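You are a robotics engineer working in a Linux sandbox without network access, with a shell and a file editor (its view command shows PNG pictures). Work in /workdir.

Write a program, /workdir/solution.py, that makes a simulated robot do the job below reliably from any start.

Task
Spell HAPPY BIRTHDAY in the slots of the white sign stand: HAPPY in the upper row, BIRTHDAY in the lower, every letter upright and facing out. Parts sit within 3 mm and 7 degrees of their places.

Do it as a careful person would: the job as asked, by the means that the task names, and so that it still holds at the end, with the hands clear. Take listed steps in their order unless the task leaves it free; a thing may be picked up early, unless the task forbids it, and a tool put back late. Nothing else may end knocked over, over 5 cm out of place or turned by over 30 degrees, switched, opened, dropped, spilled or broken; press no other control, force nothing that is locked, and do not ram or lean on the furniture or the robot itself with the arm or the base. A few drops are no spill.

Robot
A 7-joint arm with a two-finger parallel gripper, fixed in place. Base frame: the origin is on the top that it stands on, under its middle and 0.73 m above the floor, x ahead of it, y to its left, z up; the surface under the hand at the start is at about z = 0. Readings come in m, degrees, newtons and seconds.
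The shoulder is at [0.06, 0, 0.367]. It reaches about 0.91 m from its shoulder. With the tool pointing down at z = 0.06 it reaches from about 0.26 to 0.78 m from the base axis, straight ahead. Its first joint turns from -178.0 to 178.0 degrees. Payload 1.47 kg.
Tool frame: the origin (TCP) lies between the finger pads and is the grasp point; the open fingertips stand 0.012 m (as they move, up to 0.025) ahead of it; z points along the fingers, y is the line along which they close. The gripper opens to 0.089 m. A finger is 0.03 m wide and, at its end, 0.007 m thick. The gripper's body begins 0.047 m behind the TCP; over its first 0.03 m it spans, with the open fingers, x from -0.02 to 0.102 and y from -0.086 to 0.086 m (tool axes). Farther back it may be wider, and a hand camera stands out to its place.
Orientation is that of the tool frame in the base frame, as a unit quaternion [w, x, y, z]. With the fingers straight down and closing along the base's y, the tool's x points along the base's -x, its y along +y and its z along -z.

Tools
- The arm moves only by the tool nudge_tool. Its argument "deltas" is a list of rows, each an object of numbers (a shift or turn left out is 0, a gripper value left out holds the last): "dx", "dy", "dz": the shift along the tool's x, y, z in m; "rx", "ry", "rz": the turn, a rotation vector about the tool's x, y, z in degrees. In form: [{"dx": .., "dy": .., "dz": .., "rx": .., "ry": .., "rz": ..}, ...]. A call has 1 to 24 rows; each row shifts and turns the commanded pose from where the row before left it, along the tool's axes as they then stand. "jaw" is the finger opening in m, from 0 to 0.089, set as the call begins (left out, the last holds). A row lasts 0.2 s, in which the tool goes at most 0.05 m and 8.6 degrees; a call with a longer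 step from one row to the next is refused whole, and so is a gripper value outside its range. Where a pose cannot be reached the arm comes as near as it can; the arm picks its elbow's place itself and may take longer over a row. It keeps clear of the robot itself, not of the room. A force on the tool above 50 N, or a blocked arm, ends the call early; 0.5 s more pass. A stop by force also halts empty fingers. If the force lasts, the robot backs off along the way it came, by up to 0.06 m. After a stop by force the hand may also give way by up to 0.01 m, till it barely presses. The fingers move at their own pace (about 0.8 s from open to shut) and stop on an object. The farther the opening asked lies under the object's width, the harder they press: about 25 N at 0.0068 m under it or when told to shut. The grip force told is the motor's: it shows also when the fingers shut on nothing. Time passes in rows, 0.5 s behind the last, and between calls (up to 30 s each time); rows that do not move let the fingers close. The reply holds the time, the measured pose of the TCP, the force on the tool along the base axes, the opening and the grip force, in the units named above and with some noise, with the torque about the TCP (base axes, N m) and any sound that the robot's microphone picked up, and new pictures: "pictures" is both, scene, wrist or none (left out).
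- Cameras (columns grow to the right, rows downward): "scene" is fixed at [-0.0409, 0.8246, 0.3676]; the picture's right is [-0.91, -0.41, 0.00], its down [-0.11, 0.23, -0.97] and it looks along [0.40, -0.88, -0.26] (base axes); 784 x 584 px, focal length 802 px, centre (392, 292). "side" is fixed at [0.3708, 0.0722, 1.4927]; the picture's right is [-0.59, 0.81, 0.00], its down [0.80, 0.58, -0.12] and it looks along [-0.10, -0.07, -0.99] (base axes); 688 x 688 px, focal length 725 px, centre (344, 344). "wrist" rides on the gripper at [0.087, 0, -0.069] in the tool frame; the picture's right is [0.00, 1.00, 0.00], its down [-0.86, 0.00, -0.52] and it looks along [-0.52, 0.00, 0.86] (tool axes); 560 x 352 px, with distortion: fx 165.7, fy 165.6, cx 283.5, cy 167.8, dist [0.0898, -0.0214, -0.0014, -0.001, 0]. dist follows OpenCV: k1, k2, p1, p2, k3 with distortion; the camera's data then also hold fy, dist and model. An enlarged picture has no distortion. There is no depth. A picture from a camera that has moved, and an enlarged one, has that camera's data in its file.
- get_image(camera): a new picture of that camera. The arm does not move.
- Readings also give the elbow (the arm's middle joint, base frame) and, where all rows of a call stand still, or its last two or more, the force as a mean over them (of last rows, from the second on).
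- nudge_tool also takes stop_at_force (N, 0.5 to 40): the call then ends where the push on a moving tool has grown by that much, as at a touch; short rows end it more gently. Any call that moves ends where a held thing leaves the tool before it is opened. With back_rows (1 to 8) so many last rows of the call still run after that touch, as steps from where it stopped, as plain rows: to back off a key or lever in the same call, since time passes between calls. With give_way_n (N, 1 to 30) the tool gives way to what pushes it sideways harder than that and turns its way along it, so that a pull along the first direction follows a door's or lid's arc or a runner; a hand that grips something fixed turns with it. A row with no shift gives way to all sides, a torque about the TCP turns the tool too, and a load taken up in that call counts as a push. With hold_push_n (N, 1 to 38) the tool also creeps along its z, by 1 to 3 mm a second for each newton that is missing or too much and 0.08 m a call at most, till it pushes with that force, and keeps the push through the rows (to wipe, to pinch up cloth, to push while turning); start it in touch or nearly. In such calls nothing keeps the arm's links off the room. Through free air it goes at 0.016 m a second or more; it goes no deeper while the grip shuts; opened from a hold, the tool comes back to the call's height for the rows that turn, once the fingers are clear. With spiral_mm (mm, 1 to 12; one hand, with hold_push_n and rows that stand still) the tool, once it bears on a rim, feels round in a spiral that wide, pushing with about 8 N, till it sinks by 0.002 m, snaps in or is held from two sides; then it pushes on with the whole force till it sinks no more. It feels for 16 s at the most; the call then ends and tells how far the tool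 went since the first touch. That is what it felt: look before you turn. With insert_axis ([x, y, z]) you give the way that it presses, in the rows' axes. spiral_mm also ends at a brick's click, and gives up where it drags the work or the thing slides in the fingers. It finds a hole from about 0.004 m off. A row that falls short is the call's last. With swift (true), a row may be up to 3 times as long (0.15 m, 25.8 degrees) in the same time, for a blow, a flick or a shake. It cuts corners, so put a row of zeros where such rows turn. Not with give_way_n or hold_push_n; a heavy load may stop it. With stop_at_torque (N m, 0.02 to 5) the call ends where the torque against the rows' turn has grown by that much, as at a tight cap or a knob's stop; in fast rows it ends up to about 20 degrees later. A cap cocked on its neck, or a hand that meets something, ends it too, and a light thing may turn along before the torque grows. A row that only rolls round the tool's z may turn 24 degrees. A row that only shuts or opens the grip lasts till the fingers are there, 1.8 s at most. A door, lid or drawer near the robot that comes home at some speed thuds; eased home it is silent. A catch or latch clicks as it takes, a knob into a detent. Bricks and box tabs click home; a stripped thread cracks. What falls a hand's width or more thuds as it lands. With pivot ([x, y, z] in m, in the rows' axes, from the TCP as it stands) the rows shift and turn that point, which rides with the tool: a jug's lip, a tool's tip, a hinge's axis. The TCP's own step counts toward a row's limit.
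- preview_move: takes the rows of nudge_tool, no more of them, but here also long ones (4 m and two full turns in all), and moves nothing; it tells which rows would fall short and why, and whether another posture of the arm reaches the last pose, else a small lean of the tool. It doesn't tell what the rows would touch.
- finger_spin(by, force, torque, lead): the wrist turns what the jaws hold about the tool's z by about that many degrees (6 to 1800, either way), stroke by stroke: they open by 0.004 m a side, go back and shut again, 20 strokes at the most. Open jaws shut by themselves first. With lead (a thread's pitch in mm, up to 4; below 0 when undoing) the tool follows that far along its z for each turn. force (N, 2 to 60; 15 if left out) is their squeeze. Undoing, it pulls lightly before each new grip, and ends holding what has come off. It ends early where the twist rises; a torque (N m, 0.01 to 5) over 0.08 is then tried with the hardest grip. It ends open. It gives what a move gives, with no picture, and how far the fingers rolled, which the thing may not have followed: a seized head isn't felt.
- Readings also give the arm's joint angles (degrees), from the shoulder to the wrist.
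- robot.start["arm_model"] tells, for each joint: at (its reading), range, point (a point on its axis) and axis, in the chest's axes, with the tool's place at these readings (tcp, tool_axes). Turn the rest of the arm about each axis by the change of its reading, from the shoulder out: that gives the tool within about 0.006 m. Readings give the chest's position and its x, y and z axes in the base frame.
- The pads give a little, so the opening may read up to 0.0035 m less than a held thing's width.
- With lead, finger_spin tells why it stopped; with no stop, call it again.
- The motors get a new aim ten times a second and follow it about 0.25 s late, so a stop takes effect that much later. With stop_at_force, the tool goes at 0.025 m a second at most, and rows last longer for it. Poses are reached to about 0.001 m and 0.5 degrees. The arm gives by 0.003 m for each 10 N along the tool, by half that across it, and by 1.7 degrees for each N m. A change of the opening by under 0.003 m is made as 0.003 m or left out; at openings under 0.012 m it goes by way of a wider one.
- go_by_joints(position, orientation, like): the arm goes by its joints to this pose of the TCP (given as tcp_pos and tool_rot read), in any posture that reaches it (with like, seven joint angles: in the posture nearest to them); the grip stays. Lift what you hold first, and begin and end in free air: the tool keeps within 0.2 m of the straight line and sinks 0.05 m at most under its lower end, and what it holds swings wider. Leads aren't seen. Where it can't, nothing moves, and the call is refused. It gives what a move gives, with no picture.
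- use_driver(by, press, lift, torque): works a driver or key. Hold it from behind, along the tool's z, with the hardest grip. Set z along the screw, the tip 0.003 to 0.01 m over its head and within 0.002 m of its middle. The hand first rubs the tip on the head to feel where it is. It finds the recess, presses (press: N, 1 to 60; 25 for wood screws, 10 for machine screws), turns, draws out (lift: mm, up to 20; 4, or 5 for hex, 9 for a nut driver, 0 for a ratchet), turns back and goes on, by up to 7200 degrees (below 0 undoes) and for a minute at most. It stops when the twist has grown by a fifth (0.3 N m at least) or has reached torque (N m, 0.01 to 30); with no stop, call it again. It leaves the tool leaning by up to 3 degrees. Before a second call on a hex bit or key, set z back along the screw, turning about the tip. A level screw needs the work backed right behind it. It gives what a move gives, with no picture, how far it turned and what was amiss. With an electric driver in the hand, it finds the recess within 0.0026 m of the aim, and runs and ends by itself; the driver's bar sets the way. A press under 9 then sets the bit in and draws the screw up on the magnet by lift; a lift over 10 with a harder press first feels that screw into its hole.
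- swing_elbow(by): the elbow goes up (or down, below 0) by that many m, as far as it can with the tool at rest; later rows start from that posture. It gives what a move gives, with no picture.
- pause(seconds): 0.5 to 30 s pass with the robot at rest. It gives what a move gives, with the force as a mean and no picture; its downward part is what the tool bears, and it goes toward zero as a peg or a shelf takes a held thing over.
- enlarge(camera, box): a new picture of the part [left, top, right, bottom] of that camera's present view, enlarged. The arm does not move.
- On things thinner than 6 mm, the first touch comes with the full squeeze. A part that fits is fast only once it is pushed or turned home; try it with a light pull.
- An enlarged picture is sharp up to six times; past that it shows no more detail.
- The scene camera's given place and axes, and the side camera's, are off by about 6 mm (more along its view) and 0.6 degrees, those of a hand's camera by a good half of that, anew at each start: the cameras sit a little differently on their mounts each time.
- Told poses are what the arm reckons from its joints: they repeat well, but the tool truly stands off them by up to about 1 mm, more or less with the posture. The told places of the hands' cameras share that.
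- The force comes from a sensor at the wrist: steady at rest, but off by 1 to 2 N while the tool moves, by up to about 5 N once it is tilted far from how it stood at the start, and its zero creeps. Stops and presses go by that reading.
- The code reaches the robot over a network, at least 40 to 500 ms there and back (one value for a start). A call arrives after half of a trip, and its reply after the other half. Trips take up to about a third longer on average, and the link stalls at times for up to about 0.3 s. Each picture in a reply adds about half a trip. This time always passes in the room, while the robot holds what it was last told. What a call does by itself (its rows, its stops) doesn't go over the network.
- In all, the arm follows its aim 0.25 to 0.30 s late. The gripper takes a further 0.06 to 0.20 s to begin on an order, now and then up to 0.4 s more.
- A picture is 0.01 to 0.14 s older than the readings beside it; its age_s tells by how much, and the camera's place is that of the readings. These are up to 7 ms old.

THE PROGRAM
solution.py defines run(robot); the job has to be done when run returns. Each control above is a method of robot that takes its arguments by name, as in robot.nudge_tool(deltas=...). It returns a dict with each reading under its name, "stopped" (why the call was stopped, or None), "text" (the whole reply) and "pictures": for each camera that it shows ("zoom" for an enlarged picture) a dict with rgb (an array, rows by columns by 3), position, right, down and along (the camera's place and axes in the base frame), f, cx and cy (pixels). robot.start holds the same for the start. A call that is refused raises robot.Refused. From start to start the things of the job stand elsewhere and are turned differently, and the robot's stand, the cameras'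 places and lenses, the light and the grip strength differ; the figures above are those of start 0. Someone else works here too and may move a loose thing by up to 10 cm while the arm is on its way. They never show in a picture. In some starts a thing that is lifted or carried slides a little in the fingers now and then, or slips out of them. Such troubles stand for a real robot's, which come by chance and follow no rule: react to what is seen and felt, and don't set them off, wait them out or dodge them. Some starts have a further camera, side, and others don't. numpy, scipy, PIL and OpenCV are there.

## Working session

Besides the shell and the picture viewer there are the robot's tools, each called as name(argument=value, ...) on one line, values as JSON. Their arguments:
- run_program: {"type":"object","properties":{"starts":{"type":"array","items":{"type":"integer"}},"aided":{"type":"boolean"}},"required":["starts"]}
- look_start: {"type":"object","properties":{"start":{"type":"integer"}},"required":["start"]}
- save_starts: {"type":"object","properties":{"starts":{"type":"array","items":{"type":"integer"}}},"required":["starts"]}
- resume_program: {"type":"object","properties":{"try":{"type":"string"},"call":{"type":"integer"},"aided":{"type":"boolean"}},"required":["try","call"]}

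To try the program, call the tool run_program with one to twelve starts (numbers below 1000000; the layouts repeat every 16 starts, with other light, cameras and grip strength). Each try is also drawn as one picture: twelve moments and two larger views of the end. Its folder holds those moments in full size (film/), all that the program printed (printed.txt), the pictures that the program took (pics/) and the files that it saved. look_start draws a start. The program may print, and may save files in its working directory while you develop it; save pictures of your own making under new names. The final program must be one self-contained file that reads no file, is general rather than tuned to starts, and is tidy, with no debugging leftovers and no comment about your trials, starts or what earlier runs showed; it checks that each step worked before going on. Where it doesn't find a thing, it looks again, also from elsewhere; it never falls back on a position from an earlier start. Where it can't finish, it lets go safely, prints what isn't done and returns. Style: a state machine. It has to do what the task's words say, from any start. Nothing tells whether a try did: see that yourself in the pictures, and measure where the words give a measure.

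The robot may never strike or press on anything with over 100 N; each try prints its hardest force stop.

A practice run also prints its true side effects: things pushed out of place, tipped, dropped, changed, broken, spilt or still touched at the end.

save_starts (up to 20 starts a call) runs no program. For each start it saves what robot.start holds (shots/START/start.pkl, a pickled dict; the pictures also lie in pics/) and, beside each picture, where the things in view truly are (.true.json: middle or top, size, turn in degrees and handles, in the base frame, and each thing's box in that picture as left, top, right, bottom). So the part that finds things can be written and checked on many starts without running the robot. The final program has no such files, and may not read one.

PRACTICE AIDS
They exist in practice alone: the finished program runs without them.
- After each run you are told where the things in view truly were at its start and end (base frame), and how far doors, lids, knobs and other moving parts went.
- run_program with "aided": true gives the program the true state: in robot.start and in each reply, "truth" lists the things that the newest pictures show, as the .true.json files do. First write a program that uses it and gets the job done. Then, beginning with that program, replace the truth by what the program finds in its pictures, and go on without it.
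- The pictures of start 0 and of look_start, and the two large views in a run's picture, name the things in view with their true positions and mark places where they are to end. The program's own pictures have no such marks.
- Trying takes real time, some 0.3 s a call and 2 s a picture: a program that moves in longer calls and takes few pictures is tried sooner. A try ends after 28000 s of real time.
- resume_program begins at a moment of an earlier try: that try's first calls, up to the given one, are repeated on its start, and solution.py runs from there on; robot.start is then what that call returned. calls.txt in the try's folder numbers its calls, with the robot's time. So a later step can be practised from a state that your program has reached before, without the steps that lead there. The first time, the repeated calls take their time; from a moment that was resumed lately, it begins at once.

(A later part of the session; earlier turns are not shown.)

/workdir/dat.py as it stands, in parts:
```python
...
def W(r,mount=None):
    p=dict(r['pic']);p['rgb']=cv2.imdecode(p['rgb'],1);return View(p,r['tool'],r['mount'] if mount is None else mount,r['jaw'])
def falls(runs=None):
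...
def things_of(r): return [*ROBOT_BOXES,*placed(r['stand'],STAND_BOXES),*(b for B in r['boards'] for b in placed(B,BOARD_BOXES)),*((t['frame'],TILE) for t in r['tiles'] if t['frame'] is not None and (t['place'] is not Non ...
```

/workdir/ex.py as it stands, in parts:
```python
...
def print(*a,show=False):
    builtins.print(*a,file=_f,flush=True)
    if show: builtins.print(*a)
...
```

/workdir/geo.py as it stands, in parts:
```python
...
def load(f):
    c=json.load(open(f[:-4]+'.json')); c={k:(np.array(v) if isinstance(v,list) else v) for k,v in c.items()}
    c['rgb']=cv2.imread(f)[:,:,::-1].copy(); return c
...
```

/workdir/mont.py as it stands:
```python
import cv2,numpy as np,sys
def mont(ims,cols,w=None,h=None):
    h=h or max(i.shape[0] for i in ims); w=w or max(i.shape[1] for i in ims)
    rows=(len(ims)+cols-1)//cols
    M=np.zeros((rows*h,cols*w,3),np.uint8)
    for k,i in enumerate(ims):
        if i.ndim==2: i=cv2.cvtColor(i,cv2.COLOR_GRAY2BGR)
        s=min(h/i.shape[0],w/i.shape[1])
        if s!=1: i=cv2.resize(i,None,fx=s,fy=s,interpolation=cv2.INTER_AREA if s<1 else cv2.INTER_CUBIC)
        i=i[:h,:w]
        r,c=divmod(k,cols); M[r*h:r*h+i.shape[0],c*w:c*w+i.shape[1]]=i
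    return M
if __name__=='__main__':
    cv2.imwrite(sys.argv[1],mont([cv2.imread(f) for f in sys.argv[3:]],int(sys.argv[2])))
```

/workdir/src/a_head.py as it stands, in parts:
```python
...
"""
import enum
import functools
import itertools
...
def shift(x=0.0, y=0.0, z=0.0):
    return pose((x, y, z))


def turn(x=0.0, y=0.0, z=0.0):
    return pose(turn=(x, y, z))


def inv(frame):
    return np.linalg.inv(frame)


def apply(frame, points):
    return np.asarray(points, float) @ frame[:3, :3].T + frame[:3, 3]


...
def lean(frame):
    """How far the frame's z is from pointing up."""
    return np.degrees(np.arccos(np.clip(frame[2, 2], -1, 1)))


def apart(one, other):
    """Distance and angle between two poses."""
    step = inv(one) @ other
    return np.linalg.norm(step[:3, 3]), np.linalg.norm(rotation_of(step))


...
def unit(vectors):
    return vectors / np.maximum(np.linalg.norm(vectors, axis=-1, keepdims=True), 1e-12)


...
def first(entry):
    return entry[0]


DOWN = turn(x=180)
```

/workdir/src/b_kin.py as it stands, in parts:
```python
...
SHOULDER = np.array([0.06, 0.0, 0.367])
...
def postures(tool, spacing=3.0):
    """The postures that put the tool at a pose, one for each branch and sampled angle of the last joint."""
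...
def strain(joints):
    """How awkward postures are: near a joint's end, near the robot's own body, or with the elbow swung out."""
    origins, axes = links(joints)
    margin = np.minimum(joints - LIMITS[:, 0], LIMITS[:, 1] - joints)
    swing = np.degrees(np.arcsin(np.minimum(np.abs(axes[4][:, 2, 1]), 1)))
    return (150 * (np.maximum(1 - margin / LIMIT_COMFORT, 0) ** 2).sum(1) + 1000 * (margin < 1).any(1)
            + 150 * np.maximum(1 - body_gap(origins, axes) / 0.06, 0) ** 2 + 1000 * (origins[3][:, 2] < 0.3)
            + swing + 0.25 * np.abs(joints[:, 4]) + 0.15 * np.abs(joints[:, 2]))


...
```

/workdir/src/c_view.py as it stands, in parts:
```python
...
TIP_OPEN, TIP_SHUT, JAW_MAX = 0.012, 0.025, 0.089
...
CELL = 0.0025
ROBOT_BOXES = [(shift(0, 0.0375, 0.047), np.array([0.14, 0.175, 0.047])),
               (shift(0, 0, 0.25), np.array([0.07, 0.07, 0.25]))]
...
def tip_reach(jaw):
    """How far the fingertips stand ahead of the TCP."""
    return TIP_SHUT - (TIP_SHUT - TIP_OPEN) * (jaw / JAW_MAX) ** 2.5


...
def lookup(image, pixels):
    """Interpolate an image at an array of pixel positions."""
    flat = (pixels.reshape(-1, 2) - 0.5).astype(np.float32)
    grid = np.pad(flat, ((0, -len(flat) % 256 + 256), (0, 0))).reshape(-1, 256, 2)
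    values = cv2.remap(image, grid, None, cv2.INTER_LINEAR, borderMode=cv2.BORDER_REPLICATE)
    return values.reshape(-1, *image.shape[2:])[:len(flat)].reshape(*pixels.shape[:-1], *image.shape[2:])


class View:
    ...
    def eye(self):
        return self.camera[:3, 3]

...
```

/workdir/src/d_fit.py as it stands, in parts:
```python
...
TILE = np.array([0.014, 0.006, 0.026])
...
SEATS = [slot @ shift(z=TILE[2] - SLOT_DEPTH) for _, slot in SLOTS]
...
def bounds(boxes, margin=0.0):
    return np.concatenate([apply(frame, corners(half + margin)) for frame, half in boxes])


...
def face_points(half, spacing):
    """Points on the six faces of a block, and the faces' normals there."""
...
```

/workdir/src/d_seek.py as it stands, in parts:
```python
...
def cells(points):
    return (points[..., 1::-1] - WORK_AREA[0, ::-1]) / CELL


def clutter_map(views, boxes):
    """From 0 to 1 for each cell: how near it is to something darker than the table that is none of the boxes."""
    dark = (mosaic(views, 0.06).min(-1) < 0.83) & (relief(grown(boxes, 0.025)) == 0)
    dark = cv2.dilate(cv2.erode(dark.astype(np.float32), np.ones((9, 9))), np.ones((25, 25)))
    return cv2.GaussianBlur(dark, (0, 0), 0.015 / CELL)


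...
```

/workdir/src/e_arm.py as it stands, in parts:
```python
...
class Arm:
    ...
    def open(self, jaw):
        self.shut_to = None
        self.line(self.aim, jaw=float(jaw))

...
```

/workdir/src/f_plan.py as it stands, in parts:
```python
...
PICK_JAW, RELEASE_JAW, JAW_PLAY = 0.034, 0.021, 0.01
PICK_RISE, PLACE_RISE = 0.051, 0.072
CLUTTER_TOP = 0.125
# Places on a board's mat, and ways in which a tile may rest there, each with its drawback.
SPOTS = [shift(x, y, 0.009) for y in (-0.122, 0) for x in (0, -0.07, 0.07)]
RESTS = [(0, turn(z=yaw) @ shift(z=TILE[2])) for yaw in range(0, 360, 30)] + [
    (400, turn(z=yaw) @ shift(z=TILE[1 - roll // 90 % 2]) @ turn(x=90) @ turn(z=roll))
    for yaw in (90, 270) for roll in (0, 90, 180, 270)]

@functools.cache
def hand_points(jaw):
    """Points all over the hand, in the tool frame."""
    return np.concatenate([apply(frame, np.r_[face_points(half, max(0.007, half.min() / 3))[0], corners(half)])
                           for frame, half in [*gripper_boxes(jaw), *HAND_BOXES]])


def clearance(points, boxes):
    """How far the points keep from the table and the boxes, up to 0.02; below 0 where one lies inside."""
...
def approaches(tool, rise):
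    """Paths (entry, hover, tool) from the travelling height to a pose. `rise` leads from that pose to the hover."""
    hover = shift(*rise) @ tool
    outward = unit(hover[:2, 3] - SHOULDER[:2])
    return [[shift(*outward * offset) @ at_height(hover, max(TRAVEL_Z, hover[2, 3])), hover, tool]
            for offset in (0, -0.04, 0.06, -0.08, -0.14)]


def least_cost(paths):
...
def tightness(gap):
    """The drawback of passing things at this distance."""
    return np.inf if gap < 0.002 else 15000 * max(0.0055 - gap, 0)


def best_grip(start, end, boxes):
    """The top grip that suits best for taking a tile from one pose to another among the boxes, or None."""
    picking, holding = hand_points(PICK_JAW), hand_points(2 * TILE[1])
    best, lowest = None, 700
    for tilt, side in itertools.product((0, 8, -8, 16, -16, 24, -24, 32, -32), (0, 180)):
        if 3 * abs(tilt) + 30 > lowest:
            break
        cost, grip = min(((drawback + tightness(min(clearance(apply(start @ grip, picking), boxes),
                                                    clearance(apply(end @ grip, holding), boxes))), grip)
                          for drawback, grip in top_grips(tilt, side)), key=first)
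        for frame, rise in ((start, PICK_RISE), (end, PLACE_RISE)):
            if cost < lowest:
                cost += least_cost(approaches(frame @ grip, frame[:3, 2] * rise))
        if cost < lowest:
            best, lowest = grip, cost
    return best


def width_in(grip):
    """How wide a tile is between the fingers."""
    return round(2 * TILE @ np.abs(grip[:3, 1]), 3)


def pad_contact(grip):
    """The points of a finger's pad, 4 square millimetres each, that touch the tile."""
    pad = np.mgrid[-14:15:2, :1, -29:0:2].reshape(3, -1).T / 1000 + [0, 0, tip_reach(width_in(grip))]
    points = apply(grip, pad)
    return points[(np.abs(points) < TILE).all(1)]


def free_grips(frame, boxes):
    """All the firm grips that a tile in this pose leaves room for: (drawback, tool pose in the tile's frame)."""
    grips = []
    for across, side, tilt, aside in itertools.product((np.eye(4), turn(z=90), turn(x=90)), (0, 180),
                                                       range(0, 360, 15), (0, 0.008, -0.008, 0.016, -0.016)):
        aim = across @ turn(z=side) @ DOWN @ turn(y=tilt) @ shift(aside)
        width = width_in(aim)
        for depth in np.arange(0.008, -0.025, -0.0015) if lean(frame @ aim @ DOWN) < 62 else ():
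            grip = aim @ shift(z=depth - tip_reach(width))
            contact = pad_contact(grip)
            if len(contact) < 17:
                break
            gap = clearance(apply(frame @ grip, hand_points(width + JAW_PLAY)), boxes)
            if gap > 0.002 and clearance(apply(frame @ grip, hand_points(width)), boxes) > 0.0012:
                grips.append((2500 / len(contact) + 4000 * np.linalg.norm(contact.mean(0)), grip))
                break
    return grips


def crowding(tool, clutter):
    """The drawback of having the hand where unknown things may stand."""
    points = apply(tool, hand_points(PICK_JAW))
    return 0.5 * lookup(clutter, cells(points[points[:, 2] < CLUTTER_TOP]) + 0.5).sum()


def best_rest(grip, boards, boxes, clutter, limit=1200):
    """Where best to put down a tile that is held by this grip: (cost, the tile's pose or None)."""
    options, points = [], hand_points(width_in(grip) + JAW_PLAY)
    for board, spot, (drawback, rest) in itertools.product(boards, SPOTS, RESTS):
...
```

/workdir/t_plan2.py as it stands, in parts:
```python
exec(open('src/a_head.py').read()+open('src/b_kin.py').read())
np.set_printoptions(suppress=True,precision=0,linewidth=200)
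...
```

View /workdir/v/ng.png

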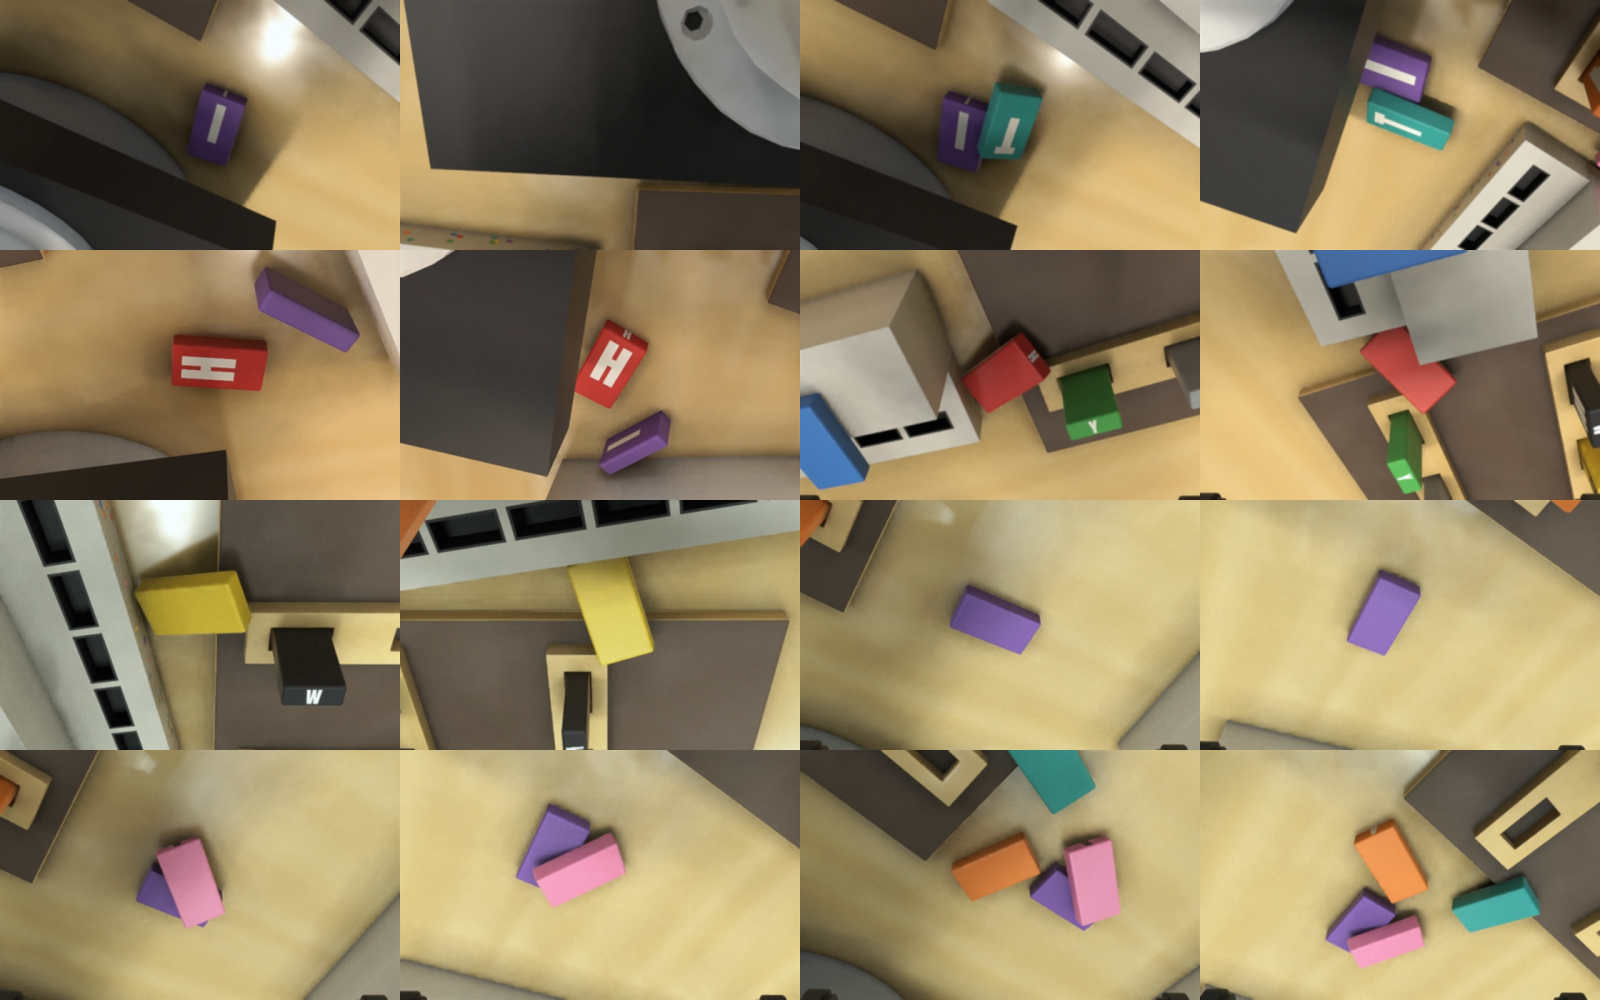

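```bash
cd /workdir && python3 - <<'E'
from dat import *
F=falls();P=dict(pickle.load(open('/tmp/fallposes.pkl','rb')))
for i in (22,32):
    f=F[i];q=P[i];r=f['close'][0];boxes=things_of(r);boxes=[b for b in boxes if not any(b[0] is t['frame'] and not len(t['palette']) for t in r['tiles'])]
    cl=clutter_map([W(x,r['mount']) for x in f['first']],boxes)
    G=free_grips(q,boxes);seen=set()
    for d,g in sorted(G,key=first):
        k=tuple(g[:3,:3].round(2).flat)
        if k in seen: continue
        seen.add(k);T=q@g;c=least_cost(approaches(T,[0,0,PICK_RISE]));rc=best_rest(g,r['boards'],boxes,cl)[0] if c<1e4 else 0
        print(i,width_in(g),'z',T[:3,2],'x',T[:3,0],'d %.0f crowd %.0f path %.0f rest %.0f n %d'%(d,crowding(T,cl),c,rc,len(postures(T))))
E
grep -h -A3 '!!' runs/015_start13/log.txt runs/019_start15/log.txt | cut -c1-200; for r in 013_start7 013_start10; do grep -i -h 'drop' runs/$r/log.txt runs/$r/printed.txt | head -5 | cut -c1-250; done
```

```text
22 0.028 z [ 0.01 -0.   -1.  ] x [-0.07  1.   -0.01] d 39 crowd 8 path 35 rest 1200 n 237
22 0.028 z [ 0.01 -0.   -1.  ] x [ 0.07 -1.    0.01] d 39 crowd 8 path 35 rest 1200 n 249
22 0.052 z [ 0.01 -0.   -1.  ] x [-1.   -0.07 -0.01] d 44 crowd 52 path 33 rest 1200 n 237
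22 0.052 z [ 0.01 -0.   -1.  ] x [1.   0.07 0.01] d 44 crowd 2 path 33 rest 1200 n 239
22 0.028 z [ 0.03 -0.26 -0.96] x [-0.06  0.96 -0.26] d 74 crowd 12 path 41 rest 1200 n 281
22 0.028 z [-0.01  0.25 -0.97] x [-0.07  0.96  0.25] d 74 crowd 6 path 34 rest 1200 n 178
22 0.028 z [-0.01  0.25 -0.97] x [ 0.07 -0.96 -0.25] d 74 crowd 6 path 31 rest 1200 n 189
22 0.028 z [ 0.03 -0.26 -0.96] x [ 0.06 -0.96  0.26] d 74 crowd 12 path 60 rest 1200 n 282
22 0.052 z [-0.25 -0.02 -0.97] x [-0.97 -0.07  0.25] d 76 crowd 20 path 53 rest 1200 n 149
22 0.052 z [ 0.27  0.01 -0.96] x [0.96 0.07 0.27] d 76 crowd 15 path 71 rest 1200 n 312
22 0.052 z [ 0.27  0.01 -0.96] x [-0.96 -0.07 -0.27] d 76 crowd 75 path 71 rest 1200 n 304
22 0.052 z [-0.25 -0.02 -0.97] x [ 0.97  0.07 -0.25] d 76 crowd 0 path 14 rest 1200 n 148
22 0.052 z [-0.49 -0.04 -0.87] x [ 0.87  0.06 -0.49] d 103 crowd 0 path 11 rest 1200 n 139
22 0.052 z [-0.49 -0.04 -0.87] x [-0.87 -0.06  0.49] d 103 crowd 2 path 40 rest 1200 n 139
22 0.052 z [-0.86 -0.06 -0.51] x [-0.51 -0.03  0.86] d 124 crowd 5 path 33 rest 1200 n 113
22 0.052 z [ 0.51  0.03 -0.86] x [-0.86 -0.06 -0.51] d 127 crowd 104 path 87 rest 1200 n 263
22 0.052 z [ 0.51  0.03 -0.86] x [0.86 0.06 0.51] d 130 crowd 48 path 187 rest 1200 n 270
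22 0.028 z [-0.03  0.49 -0.87] x [-0.07  0.87  0.5 ] d 132 crowd 2 path 31 rest 1200 n 154
22 0.028 z [ 0.04 -0.5  -0.86] x [ 0.06 -0.86  0.5 ] d 132 crowd 15 path 47 rest 1200 n 274
22 0.028 z [ 0.06 -0.71 -0.7 ] x [ 0.04 -0.7   0.71] d 141 crowd 15 path 38 rest 1200 n 188
22 0.028 z [-0.04  0.7  -0.71] x [-0.06  0.71  0.7 ] d 141 crowd 1 path 35 rest 1200 n 141
22 0.052 z [-0.7  -0.05 -0.71] x [-0.71 -0.05  0.7 ] d 141 crowd 0 path 31 rest 1200 n 131
22 0.028 z [-0.03  0.49 -0.87] x [ 0.07 -0.87 -0.5 ] d 146 crowd 3 path 22 rest 1200 n 158
32 0.028 z [ 0.12 -0.36 -0.92] x [ 0.3  -0.87  0.38] d 30 crowd 0 path 28 rest 1200 n 295
32 0.028 z [ 0.04 -0.12 -0.99] x [ 0.32 -0.94  0.13] d 33 crowd 0 path 10 rest 1200 n 141
32 0.028 z [ 0.04 -0.12 -0.99] x [-0.32  0.94 -0.13] d 45 crowd 0 path 10 rest 1200 n 142
32 0.028 z [ 0.19 -0.58 -0.79] x [ 0.26 -0.75  0.61] d 58 crowd 0 path 37 rest 1200 n 275
32 0.028 z [-0.05  0.12 -0.99] x [ 0.32 -0.94 -0.13] d 63 crowd 0 path 7 rest 1200 n 102
32 0.028 z [-0.05  0.12 -0.99] x [-0.32  0.94  0.13] d 63 crowd 0 path 7 rest 1200 n 102
32 0.028 z [-0.13  0.36 -0.92] x [ 0.3  -0.87 -0.38] d 85 crowd 0 path 8 rest 1200 n 74
32 0.028 z [-0.13  0.36 -0.92] x [-0.3   0.87  0.38] d 85 crowd 0 path 11 rest 1200 n 70
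  !! 238 carry 6 Dropped  [0.41 0.12 0.22]
238 t 456.6 SEARCH 6 [ 101.    0.  -94.  136. -156.  -25.   77.]
249 t 474.1 CHOOSE 6 [ 58. -33.   1. 145.   0.  48.  -0.]
249 t 474.1 PICK 7 [ 58. -33.   1. 145.   0.  48.  -0.]
--
  !! 262 carry 12 Dropped  [ 0.29 -0.13  0.19]
262 t 526.9 SEARCH 12 [-33. -28.   2. 168.   3.  39.  58.]
272 t 540.6 CHOOSE 12 [ 59. -33.   1. 144.   1.  48.  -1.]
272 t 540.6 INSPECT 12 [ 59. -33.   1. 144.   1.  48.  -1.]
```

```bash
cd /workdir && python3 - <<'E'
from dat import *
F=falls();P=dict(pickle.load(open('/tmp/fallposes.pkl','rb')))
i=22
f=F[i];q=P[i];r=f['close'][0];boxes=things_of(r);boxes=[b for b in boxes if not any(b[0] is t['frame'] and not len(t['palette']) for t in r['tiles'])]
cl=clutter_map([W(x,r['mount']) for x in f['first']],boxes)
grip=min(free_grips(q,boxes),key=first)[1];points = hand_points(width_in(grip) + JAW_PLAY);print(grip)
o=[]
for board, spot, (drawback, rest) in itertools.product(r['boards'], SPOTS, RESTS):
    frame = board @ spot @ rest;tool=frame@grip
    if lean(tool @ DOWN) < 62: print(frame[:3,3],frame[:3,2],clearance(bounds([(frame, TILE / 2)]), boxes)*1000,clearance(apply(tool, points), boxes)*1000,crowding(tool,cl),least_cost(approaches(tool, [0, 0, PICK_RISE])[:2]))
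E
```

```text
[[ 0.    1.   -0.    0.  ]
 [-0.   -0.   -1.    0.02]
 [-1.    0.    0.   -0.  ]
 [ 0.    0.    0.    1.  ]]
[0.48 0.14 0.02] [0.06 1.   0.  ] 2.9999999999999973 1.852057567458357 51.81607 4.427263194191621
[0.48 0.14 0.02] [-0.06 -1.    0.  ] 2.9999999999999973 1.8520575674583848 51.628357 4.427263194191715
[0.48 0.07 0.02] [0.06 1.   0.  ] 2.9999999999999973 1.2821413653925189 16.835888 4.670664240084018
[0.48 0.07 0.02] [-0.06 -1.    0.  ] 2.9999999999999973 1.2821413653925604 16.505558 4.670664240084187
[0.49 0.21 0.02] [0.06 1.   0.  ] 2.9999999999999973 1.3914496277538657 2.9947834 4.124020004376104
[0.49 0.21 0.02] [-0.06 -1.    0.  ] 2.9999999999999973 1.3914496277538797 2.5467076 4.124020004376148
[0.36 0.15 0.02] [0.06 1.   0.  ] 2.9999999999999973 1.9898651088410146 0.0 6.10580983535621
[0.36 0.15 0.02] [-0.06 -1.    0.  ] 2.9999999999999973 1.9898651088410146 0.0 6.105809835356183
[0.36 0.08 0.02] [0.06 1.   0.  ] 2.9999999999999973 0.9514904615187912 0.0 6.803935066636629
[0.36 0.08 0.02] [-0.06 -1.    0.  ] 2.9999999999999973 0.9514904615188329 0.0 6.803935066637057
[0.37 0.22 0.02] [0.06 1.   0.  ] 2.9999999999999973 1.3782813755470538 0.0 5.359858096651577
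[0.37 0.22 0.02] [-0.06 -1.    0.  ] 2.9999999999999973 1.3782813755470122 0.0 5.359858096651643
[ 0.44 -0.48  0.02] [0.01 1.   0.  ] 2.9999999999999933 1.924764044854697 0.0 3.2805086687871117
[ 0.44 -0.48  0.02] [-0.01 -1.    0.  ] 2.9999999999999933 1.9247640448546415 0.0 3.280508668787137
[ 0.44 -0.55  0.02] [0.01 1.   0.  ] 2.9999999999999933 3.32684632049575 0.029103253 3.234873071627315
[ 0.44 -0.55  0.02] [-0.01 -1.    0.  ] 2.9999999999999933 3.32684632049575 0.0 3.2348730716271126
[ 0.44 -0.41  0.02] [0.01 1.   0.  ] 2.9999999999999933 1.4999254579441124 0.0 3.509798628900713
[ 0.44 -0.41  0.02] [-0.01 -1.    0.  ] 2.9999999999999933 1.4999254579441401 0.0 3.5097986289006977
[ 0.32 -0.48  0.02] [0.01 1.   0.  ] 2.9999999999999933 1.98805820456 0.0 3.597976982359733
[ 0.32 -0.48  0.02] [-0.01 -1.    0.  ] 2.9999999999999933 1.98805820456 0.0 3.5979769823596084
[ 0.32 -0.55  0.02] [0.01 1.   0.  ] 2.9999999999999933 0.9054690444076536 0.028081901 3.300068510964912
[ 0.32 -0.55  0.02] [-0.01 -1.    0.  ] 2.9999999999999933 0.9054690444076814 0.0 3.3000685109648806
[ 0.32 -0.41  0.02] [0.01 1.   0.  ] 2.9999999999999933 1.4962488734253585 0.0 4.033492702464879
[ 0.32 -0.41  0.02] [-0.01 -1.    0.  ] 2.9999999999999933 1.4962488734253272 0.0 4.033492702464889
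```

```bash
cd /workdir && python3 - <<'E'
s=open('src/f_plan.py').read()
s=s[:s.index('def width_in')]
s=s.replace('''

@functools.cache''','''
# Ways in which the closing fingers may turn a tile that they cannot take squarely, the mildest first.
SKEWS = [[np.eye(4)], [turn(z=20), turn(z=-20)], [turn(z=40), turn(z=-40), turn(x=20), turn(x=-20), turn(y=20), turn(y=-20)]]
# How to take a tile: the tool's pose, the tile's pose once it is gripped, the opening, and the way up to the hover.
Take = collections.namedtuple("Take", "tool gripped jaw rise")


@functools.cache''')
s=s.replace('''def best_grip(start, end, boxes):
    """The top grip that suits best for taking a tile from one pose to another among the boxes, or None."""''','''def repetition(tool, failed):
    """The drawback of trying again what has failed."""
    return 150 * sum(distance < 0.01 and angle < 5 for distance, angle in (apart(tool, other) for other in failed))


def direct_take(start, end, boxes, failed):
    """The best way to take an upright tile so that it can go straight to its end pose, or None."""''')
s=s.replace('''        for frame, rise in ((start, PICK_RISE), (end, PLACE_RISE)):
            if cost < lowest:
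                cost += least_cost(approaches(frame @ grip, frame[:3, 2] * rise))
        if cost < lowest:
            best, lowest = grip, cost''','''        cost += repetition(start @ grip, failed)
        for frame, rise in ((start, PICK_RISE), (end, PLACE_RISE)):
            if cost < lowest:
                cost += least_cost(approaches(frame @ grip, frame[:3, 2] * rise))
        if cost < lowest:
            best, lowest = Take(start @ grip, start, PICK_JAW, start[:3, 2] * PICK_RISE), cost''')
s+='''def width_in(grip):
    """How wide a tile is between the fingers."""
    return round(2 * TILE @ np.abs(grip[:3, 1]), 3)


def pad_contact(grip):
    """The points of a finger's pad, 4 square millimetres each, that touch the tile."""
    pad = np.mgrid[-14:15:2, :1, -29:0:2].reshape(3, -1).T / 1000 + [0, 0, tip_reach(width_in(grip))]
    points = apply(grip, pad)
    return points[(np.abs(points) < TILE).all(1)]


def way_up(tool, jaw, gripped, boxes):
    """A step along which the hand and the tile can leave a pose: straight up, else back along the fingers."""
    for rise in (np.array([0, 0, PICK_RISE]), -tool[:3, 2] * PLACE_RISE):
        points = np.r_[apply(tool, hand_points(jaw)), bounds([(gripped, TILE)], -0.004)]
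        if all(clearance(points + rise * share, boxes) > 0.001 for share in (0.3, 0.6, 1)):
            return rise
    return None


def free_takes(frame, skew, boxes):
    """All the firm grips that a tile in this pose leaves room for: (drawback, Take)."""
    gripped, surface = shift(*frame[:3, 3]) @ skew @ shift(*-frame[:3, 3]) @ frame, face_points(TILE, 0.004)[0]
    for across, side, tilt, aside in itertools.product((np.eye(4), turn(z=90), turn(x=90)), (0, 180),
                                                       range(0, 360, 15), (0, 0.008, -0.008, 0.016, -0.016)):
        aim = across @ turn(z=side) @ DOWN @ turn(y=tilt) @ shift(aside)
        width = width_in(aim)
        for depth in np.arange(0.008, -0.025, -0.0015) if lean(gripped @ aim @ DOWN) < MAX_TILT else ():
            grip = aim @ shift(z=depth - tip_reach(width))
            tool, contact = gripped @ grip, pad_contact(grip)
            if len(contact) < 14:
                break
            between = apply(inv(tool) @ frame, surface)
            between = between[(np.abs(between[:, 0]) < 0.019) & (between[:, 2] < TIP_SHUT + 0.003), 1]
            jaw = min(round(2 * np.abs(between).max(initial=0) + JAW_PLAY, 3), JAW_MAX)
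            if all(clearance(apply(tool, hand_points(opening)), boxes) > 0.0015 for opening in (width, jaw)):
                rise = way_up(tool, jaw, gripped, boxes)
                if rise is not None:
                    yield 2500 / len(contact) + 4000 * np.linalg.norm(contact.mean(0)), Take(tool, gripped, jaw, rise)
                    break


def crowding(tool, clutter):
    """The drawback of having the hand where unknown things may stand."""
    points = apply(tool, hand_points(PICK_JAW))
    return 0.5 * lookup(clutter, cells(points[points[:, 2] < CLUTTER_TOP]) + 0.5).sum()


def best_rest(grip, boards, boxes, clutter, limit=1200):
    """Where best to put down a tile that is held by this grip: (cost, the tile's pose or None)."""
    options, points = [], hand_points(width_in(grip) + JAW_PLAY)
    for board, spot, (drawback, rest) in itertools.product(boards, SPOTS, RESTS):
        frame = board @ spot @ rest
        tool = frame @ grip
        if drawback < limit and lean(tool @ DOWN) < MAX_TILT:
            gap = clearance(np.r_[apply(tool, points), bounds([(frame, TILE)], 0.002)] + [0, 0, 0.008], boxes)
            outward = frame[:2, 3] - SHOULDER[:2]
            drawback += 40 * (1 + unit(outward) @ frame[:2, 2]) + 300 * abs(np.linalg.norm(outward) - 0.45)
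            options.append((drawback + crowding(tool, clutter) + tightness(gap - 0.002), frame))
    best = None
    for cost, frame in sorted(options, key=first)[:40]:
        if cost + 40 < limit:
            cost += least_cost(approaches(frame @ grip, [0, 0, PICK_RISE])[:1])
            if cost < limit:
                limit, best = cost, frame
    return limit, best


def righting_take(frame, boards, boxes, clutter, failed):
    """The best way to take a tile so that it can be put down in the open and more upright, or None."""
    best, lowest = None, 1600
    for skews in SKEWS:
        options, tried = [], set()
        for drawback, take in (option for skew in skews for option in free_takes(frame, skew, boxes)):
            grip = inv(take.gripped) @ take.tool
            cost = drawback + crowding(take.tool, clutter) + repetition(take.tool, failed)
            options.append((cost + LYING * (lean(grip @ DOWN) > MAX_TILT), cost, take, grip))
        for hope, cost, take, grip in sorted(options, key=first):
            kind = tuple(take.tool[:3, :3].round(2).flat)
            if hope + 100 < lowest and kind not in tried:
                tried.add(kind)
                cost += least_cost(approaches(take.tool, take.rise))
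                rest_cost, rest = best_rest(grip, boards, boxes, clutter, lowest - cost)
                if rest is not None:
                    best, lowest = take, cost + rest_cost
        if best is not None:
            break
    return best
'''
s=s.replace("CLUTTER_TOP = 0.125\n","CLUTTER_TOP = 0.125\nMAX_TILT = 62\nLYING = 400\n").replace("(400, turn(z=yaw)","(LYING, turn(z=yaw)")
open('src/f_plan.py','w').write(s)
s=open('src/a_head.py').read().replace("import enum\n","import collections\nimport enum\n");open('src/a_head.py','w').write(s)
s=open('src/b_kin.py').read()
s=s.replace('''    """How awkward postures are: near a joint's end, near the robot's own body, or with the elbow swung out."""''','''    """How awkward postures are: near a joint's end or the robot's body, with the wrist low or the elbow swung out."""''')
s=s.replace('''            + swing + 0.25''','''            + 4000 * np.maximum(0.165 - origins[6][:, 2], 0) + 1000 * (origins[6][:, 2] < 0.115)
            + swing + 0.25''');open('src/b_kin.py','w').write(s)
s=open('src/c_view.py').read()
s=s.replace('''ROBOT_BOXES = [(shift(0, 0.0375, 0.047), np.array([0.14, 0.175, 0.047])),''','''ROBOT_BOXES = [(shift(0, 0.0375, 0.075), np.array([0.14, 0.175, 0.019])),
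               (shift(0, 0.0375, 0.03), np.array([0.115, 0.15, 0.03])),''');open('src/c_view.py','w').write(s)
E
cat > /tmp/t22.py <<'E'
from dat import *
import multiprocessing as mp
F=falls();P=pickle.load(open('/tmp/fallposes.pkl','rb'))
def one(a):
    i,q=a;f=F[i];r=f['close'][0];boxes=things_of(r);boxes=[b for b in boxes if not any(b[0] is t['frame'] and not len(t['palette']) for t in r['tiles'])]
    cl=clutter_map([W(x,r['mount']) for x in f['first']],boxes);seat=r['stand']@SEATS[f['place']];out='%d %s lean %.0f '%(i,q[:3,3],lean(q));t0=time.time()
    for step in range(4):
        if lean(q)<30:
            g=direct_take(q,seat,boxes,[])
            if g is not None: return out+' -> done %.0fs'%(time.time()-t0)
        k=righting_take(q,r['boards'],boxes,cl,[])
        if k is None: return out+' NO GRIP %.0fs'%(time.time()-t0)
        g=inv(k.gripped)@k.tool;c,n=best_rest(g,r['boards'],boxes,cl)
        out+='| w%.0f/%.0f skew %.0f tilt %.0f pad %d rise %.0f -> tilt %.0f lean %.0f at %s cost %.0f '%(width_in(g)*1000,k.jaw*1000,apart(q,k.gripped)[1],lean(k.tool@DOWN),4*len(pad_contact(g)),1000*k.rise[2],lean(n@g@DOWN),lean(n),n[:2,3],c);q=n
    return out+' LOOP'
P+= [(i,q@turn(x=180)) for i,q in P if lean(q)<30]
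with mp.Pool(2) as p:
    for o in p.map(one,P,1): print(o)
E
OMP_NUM_THREADS=1 OPENBLAS_NUM_THREADS=1 python3 - < /tmp/t22.py
```

```text
0 [ 0.27 -0.31  0.07] lean 90 | w28/38 skew 0 tilt 30 pad 256 rise 51 -> tilt 60 lean 0 at [0.42 0.16] cost 98  -> done 5s
1 [ 0.14 -0.08  0.01] lean 92 | w28/38 skew 0 tilt 47 pad 112 rise 49 -> tilt 45 lean 0 at [0.42 0.16] cost 96  -> done 3s
2 [ 0.3  -0.04  0.02] lean 90 | w28/38 skew 0 tilt 0 pad 240 rise 51 -> tilt 0 lean 90 at [0.42 0.16] cost 470 | w52/62 skew 0 tilt 0 pad 280 rise 51 -> tilt 0 lean 90 at [ 0.28 -0.47] cost 450 | w52/62 skew 0 tilt 0 pad 280 rise 51 -> tilt 0 lean 90 at [ 0.28 -0.47] cost 450 | w52/62 skew 0 tilt 0 pad 280 rise 51 -> tilt 0 lean 90 at [ 0.28 -0.47] cost 450  LOOP
3 [ 0.16 -0.1   0.01] lean 91 | w28/38 skew 0 tilt 29 pad 96 rise 51 -> tilt 0 lean 90 at [0.42 0.16] cost 469 | w52/62 skew 0 tilt 0 pad 280 rise 51 -> tilt 0 lean 90 at [ 0.28 -0.47] cost 450 | w52/62 skew 0 tilt 0 pad 260 rise 51 -> tilt 0 lean 90 at [ 0.28 -0.47] cost 450 | w52/62 skew 0 tilt 0 pad 260 rise 51 -> tilt 0 lean 90 at [ 0.28 -0.47] cost 450  LOOP
4 [ 0.24 -0.4   0.02] lean 73 | w28/38 skew 0 tilt 22 pad 80 rise 51 -> tilt 60 lean 0 at [0.42 0.16] cost 108  -> done 2s
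5 [ 0.28 -0.52  0.02] lean 90 | w52/62 skew 0 tilt 1 pad 280 rise 51 -> tilt 0 lean 90 at [ 0.28 -0.47] cost 450 | w52/62 skew 0 tilt 0 pad 280 rise 51 -> tilt 0 lean 90 at [ 0.28 -0.47] cost 450 | w52/62 skew 0 tilt 0 pad 280 rise 51 -> tilt 0 lean 90 at [ 0.28 -0.47] cost 450 | w52/62 skew 0 tilt 0 pad 280 rise 51 -> tilt 0 lean 90 at [ 0.28 -0.47] cost 450  LOOP
6 [ 0.23 -0.45  0.05] lean 0  -> done 0s
7 [ 0.25 -0.12  0.03] lean 90 | w52/62 skew 0 tilt 0 pad 280 rise 51 -> tilt 0 lean 90 at [ 0.28 -0.47] cost 450 | w52/62 skew 0 tilt 0 pad 280 rise 51 -> tilt 0 lean 90 at [ 0.28 -0.47] cost 450 | w52/62 skew 0 tilt 0 pad 280 rise 51 -> tilt 0 lean 90 at [ 0.28 -0.47] cost 450 | w52/62 skew 0 tilt 0 pad 280 rise 51 -> tilt 0 lean 90 at [ 0.28 -0.47] cost 450  LOOP
8 [ 0.27 -0.11  0.04] lean 90 | w52/62 skew 0 tilt 0 pad 264 rise 51 -> tilt 0 lean 90 at [ 0.28 -0.47] cost 450 | w12/22 skew 0 tilt 45 pad 312 rise 51 -> tilt 45 lean 0 at [0.42 0.16] cost 96  -> done 4s
9 [ 0.34 -0.21  0.01] lean 90 | w52/62 skew 0 tilt 0 pad 200 rise 51 -> tilt 0 lean 90 at [ 0.28 -0.47] cost 450 | w52/62 skew 0 tilt 0 pad 280 rise 51 -> tilt 0 lean 90 at [ 0.28 -0.47] cost 450 | w52/62 skew 0 tilt 0 pad 280 rise 51 -> tilt 0 lean 90 at [ 0.28 -0.47] cost 450 | w52/62 skew 0 tilt 0 pad 280 rise 51 -> tilt 0 lean 90 at [ 0.28 -0.47] cost 450  LOOP
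10 [ 0.46 -0.11  0.01] lean 90 | w28/38 skew 0 tilt 30 pad 112 rise 51 -> tilt 60 lean 0 at [0.42 0.16] cost 111  -> done 2s
11 [ 0.24 -0.05  0.02] lean 99 | w52/62 skew 0 tilt 45 pad 144 rise 51 -> tilt 15 lean 90 at [ 0.28 -0.47] cost 455 | w12/22 skew 0 tilt 45 pad 312 rise 51 -> tilt 45 lean 0 at [0.42 0.16] cost 111  -> done 4s
13 [ 0.18 -0.31  0.04] lean 90 | w12/22 skew 0 tilt 45 pad 588 rise 51 -> tilt 45 lean 0 at [0.45 0.15] cost 86  -> done 2s
14 [ 0.28 -0.2   0.09] lean 1  -> done 0s
16 [ 0.15 -0.39  0.01] lean 90 | w28/38 skew 0 tilt 30 pad 112 rise 51 -> tilt 60 lean 0 at [0.45 0.15] cost 88  -> done 2s
17 [ 0.38 -0.49  0.01] lean 89 | w52/62 skew 0 tilt 1 pad 160 rise 51 -> tilt 0 lean 90 at [0.45 0.15] cost 472 | w52/62 skew 0 tilt 0 pad 280 rise 51 -> tilt 0 lean 90 at [0.45 0.15] cost 463 | w52/62 skew 0 tilt 0 pad 280 rise 51 -> tilt 0 lean 90 at [0.45 0.15] cost 463 | w52/62 skew 0 tilt 0 pad 280 rise 51 -> tilt 0 lean 90 at [0.45 0.15] cost 463  LOOP
18 [ 0.14 -0.13  0.01] lean 90 | w52/65 skew 40 tilt 60 pad 104 rise 36 -> tilt 30 lean 90 at [ 0.35 -0.61] cost 516 | w12/22 skew 0 tilt 45 pad 588 rise 51 -> tilt 45 lean 0 at [0.45 0.15] cost 86  -> done 15s
19 [ 0.41 -0.01  0.03] lean 111 | w12/22 skew 0 tilt 7 pad 676 rise 51 -> tilt 15 lean 90 at [0.45 0.15] cost 472 | w12/22 skew 0 tilt 30 pad 588 rise 51 -> tilt 60 lean 0 at [0.45 0.15] cost 99  -> done 4s
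20 [0.34 0.07 0.01] lean 90 | w28/38 skew 0 tilt 30 pad 60 rise 51 -> tilt 60 lean 0 at [0.45 0.15] cost 101  -> done 2s
21 [ 0.32 -0.54  0.02] lean 91 | w12/22 skew 0 tilt 31 pad 272 rise 51 -> tilt 60 lean 0 at [0.49 0.21] cost 86  -> done 3s
22 [ 0.28 -0.07  0.01] lean 90 | w28/38 skew 0 tilt 45 pad 84 rise 51 -> tilt 45 lean 0 at [0.49 0.21] cost 105  -> done 2s
23 [ 0.3  -0.07  0.02] lean 105 | w52/62 skew 0 tilt 15 pad 300 rise 51 -> tilt 15 lean 90 at [ 0.32 -0.41] cost 460 | w28/38 skew 0 tilt 45 pad 84 rise 51 -> tilt 45 lean 0 at [0.48 0.14] cost 103  -> done 5s
24 [0.34 0.   0.01] lean 104 | w28/38 skew 0 tilt 59 pad 216 rise 51 -> tilt 45 lean 0 at [0.49 0.21] cost 85  -> done 3s
25 [0.49 0.04 0.01] lean 90 | w28/38 skew 0 tilt 30 pad 88 rise 51 -> tilt 60 lean 0 at [0.49 0.21] cost 87  -> done 3s
26 [ 0.36 -0.5   0.04] lean 0  -> done 0s
27 [ 0.26 -0.02  0.01] lean 90 | w28/38 skew 0 tilt 0 pad 300 rise 51 -> tilt 0 lean 90 at [0.49 0.21] cost 457 | w52/62 skew 0 tilt 0 pad 280 rise 51 -> tilt 0 lean 90 at [ 0.32 -0.41] cost 444 | w28/38 skew 0 tilt 45 pad 84 rise 51 -> tilt 45 lean 0 at [0.48 0.14] cost 103  -> done 7s
28 [ 0.54 -0.36  0.01] lean 90 | w12/22 skew 0 tilt 45 pad 588 rise 51 -> tilt 45 lean 0 at [0.49 0.21] cost 80  -> done 2s
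29 [ 0.27 -0.53  0.03] lean 90 | w28/38 skew 0 tilt 30 pad 112 rise 51 -> tilt 60 lean 0 at [0.49 0.21] cost 87  -> done 3s
30 [ 0.33 -0.25  0.09] lean 1  -> done 0s
31 [0.42 0.05 0.02] lean 90 | w28/38 skew 0 tilt 30 pad 108 rise 51 -> tilt 60 lean 0 at [0.48 0.14] cost 104  -> done 3s
32 [ 0.39 -0.33  0.02] lean 112 | w28/38 skew 0 tilt 22 pad 360 rise 51 -> tilt 0 lean 90 at [0.49 0.21] cost 457 | w28/38 skew 0 tilt 30 pad 112 rise 51 -> tilt 60 lean 0 at [0.48 0.14] cost 88  -> done 3s
33 [ 0.37 -0.28  0.05] lean 4  -> done 0s
6 [ 0.23 -0.45  0.05] lean 180 | w12/22 skew 0 tilt 60 pad 452 rise 51 -> tilt 30 lean 90 at [ 0.28 -0.47] cost 455 | w12/22 skew 0 tilt 45 pad 312 rise 51 -> tilt 45 lean 0 at [0.42 0.16] cost 96  -> done 4s
14 [ 0.28 -0.2   0.09] lean 179 | w12/22 skew 0 tilt 60 pad 720 rise 51 -> tilt 30 lean 90 at [0.45 0.15] cost 497 | w12/22 skew 0 tilt 30 pad 588 rise 51 -> tilt 60 lean 0 at [0.45 0.15] cost 86  -> done 3s
26 [ 0.36 -0.5   0.04] lean 180 | w12/22 skew 0 tilt 45 pad 752 rise 51 -> tilt 45 lean 90 at [0.49 0.21] cost 491 | w12/22 skew 0 tilt 30 pad 588 rise 51 -> tilt 60 lean 0 at [0.37 0.22] cost 111  -> done 4s
30 [ 0.33 -0.25  0.09] lean 179 | w12/22 skew 0 tilt 60 pad 720 rise 51 -> tilt 30 lean 90 at [ 0.32 -0.48] cost 466 | w12/22 skew 0 tilt 30 pad 316 rise 51 -> tilt 60 lean 0 at [0.49 0.21] cost 86  -> done 3s
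33 [ 0.37 -0.28  0.05] lean 176 | w12/22 skew 0 tilt 48 pad 752 rise 51 -> tilt 45 lean 90 at [0.49 0.21] cost 465 | w12/22 skew 0 tilt 30 pad 588 rise 51 -> tilt 60 lean 0 at [0.48 0.14] cost 85  -> done 3s
```

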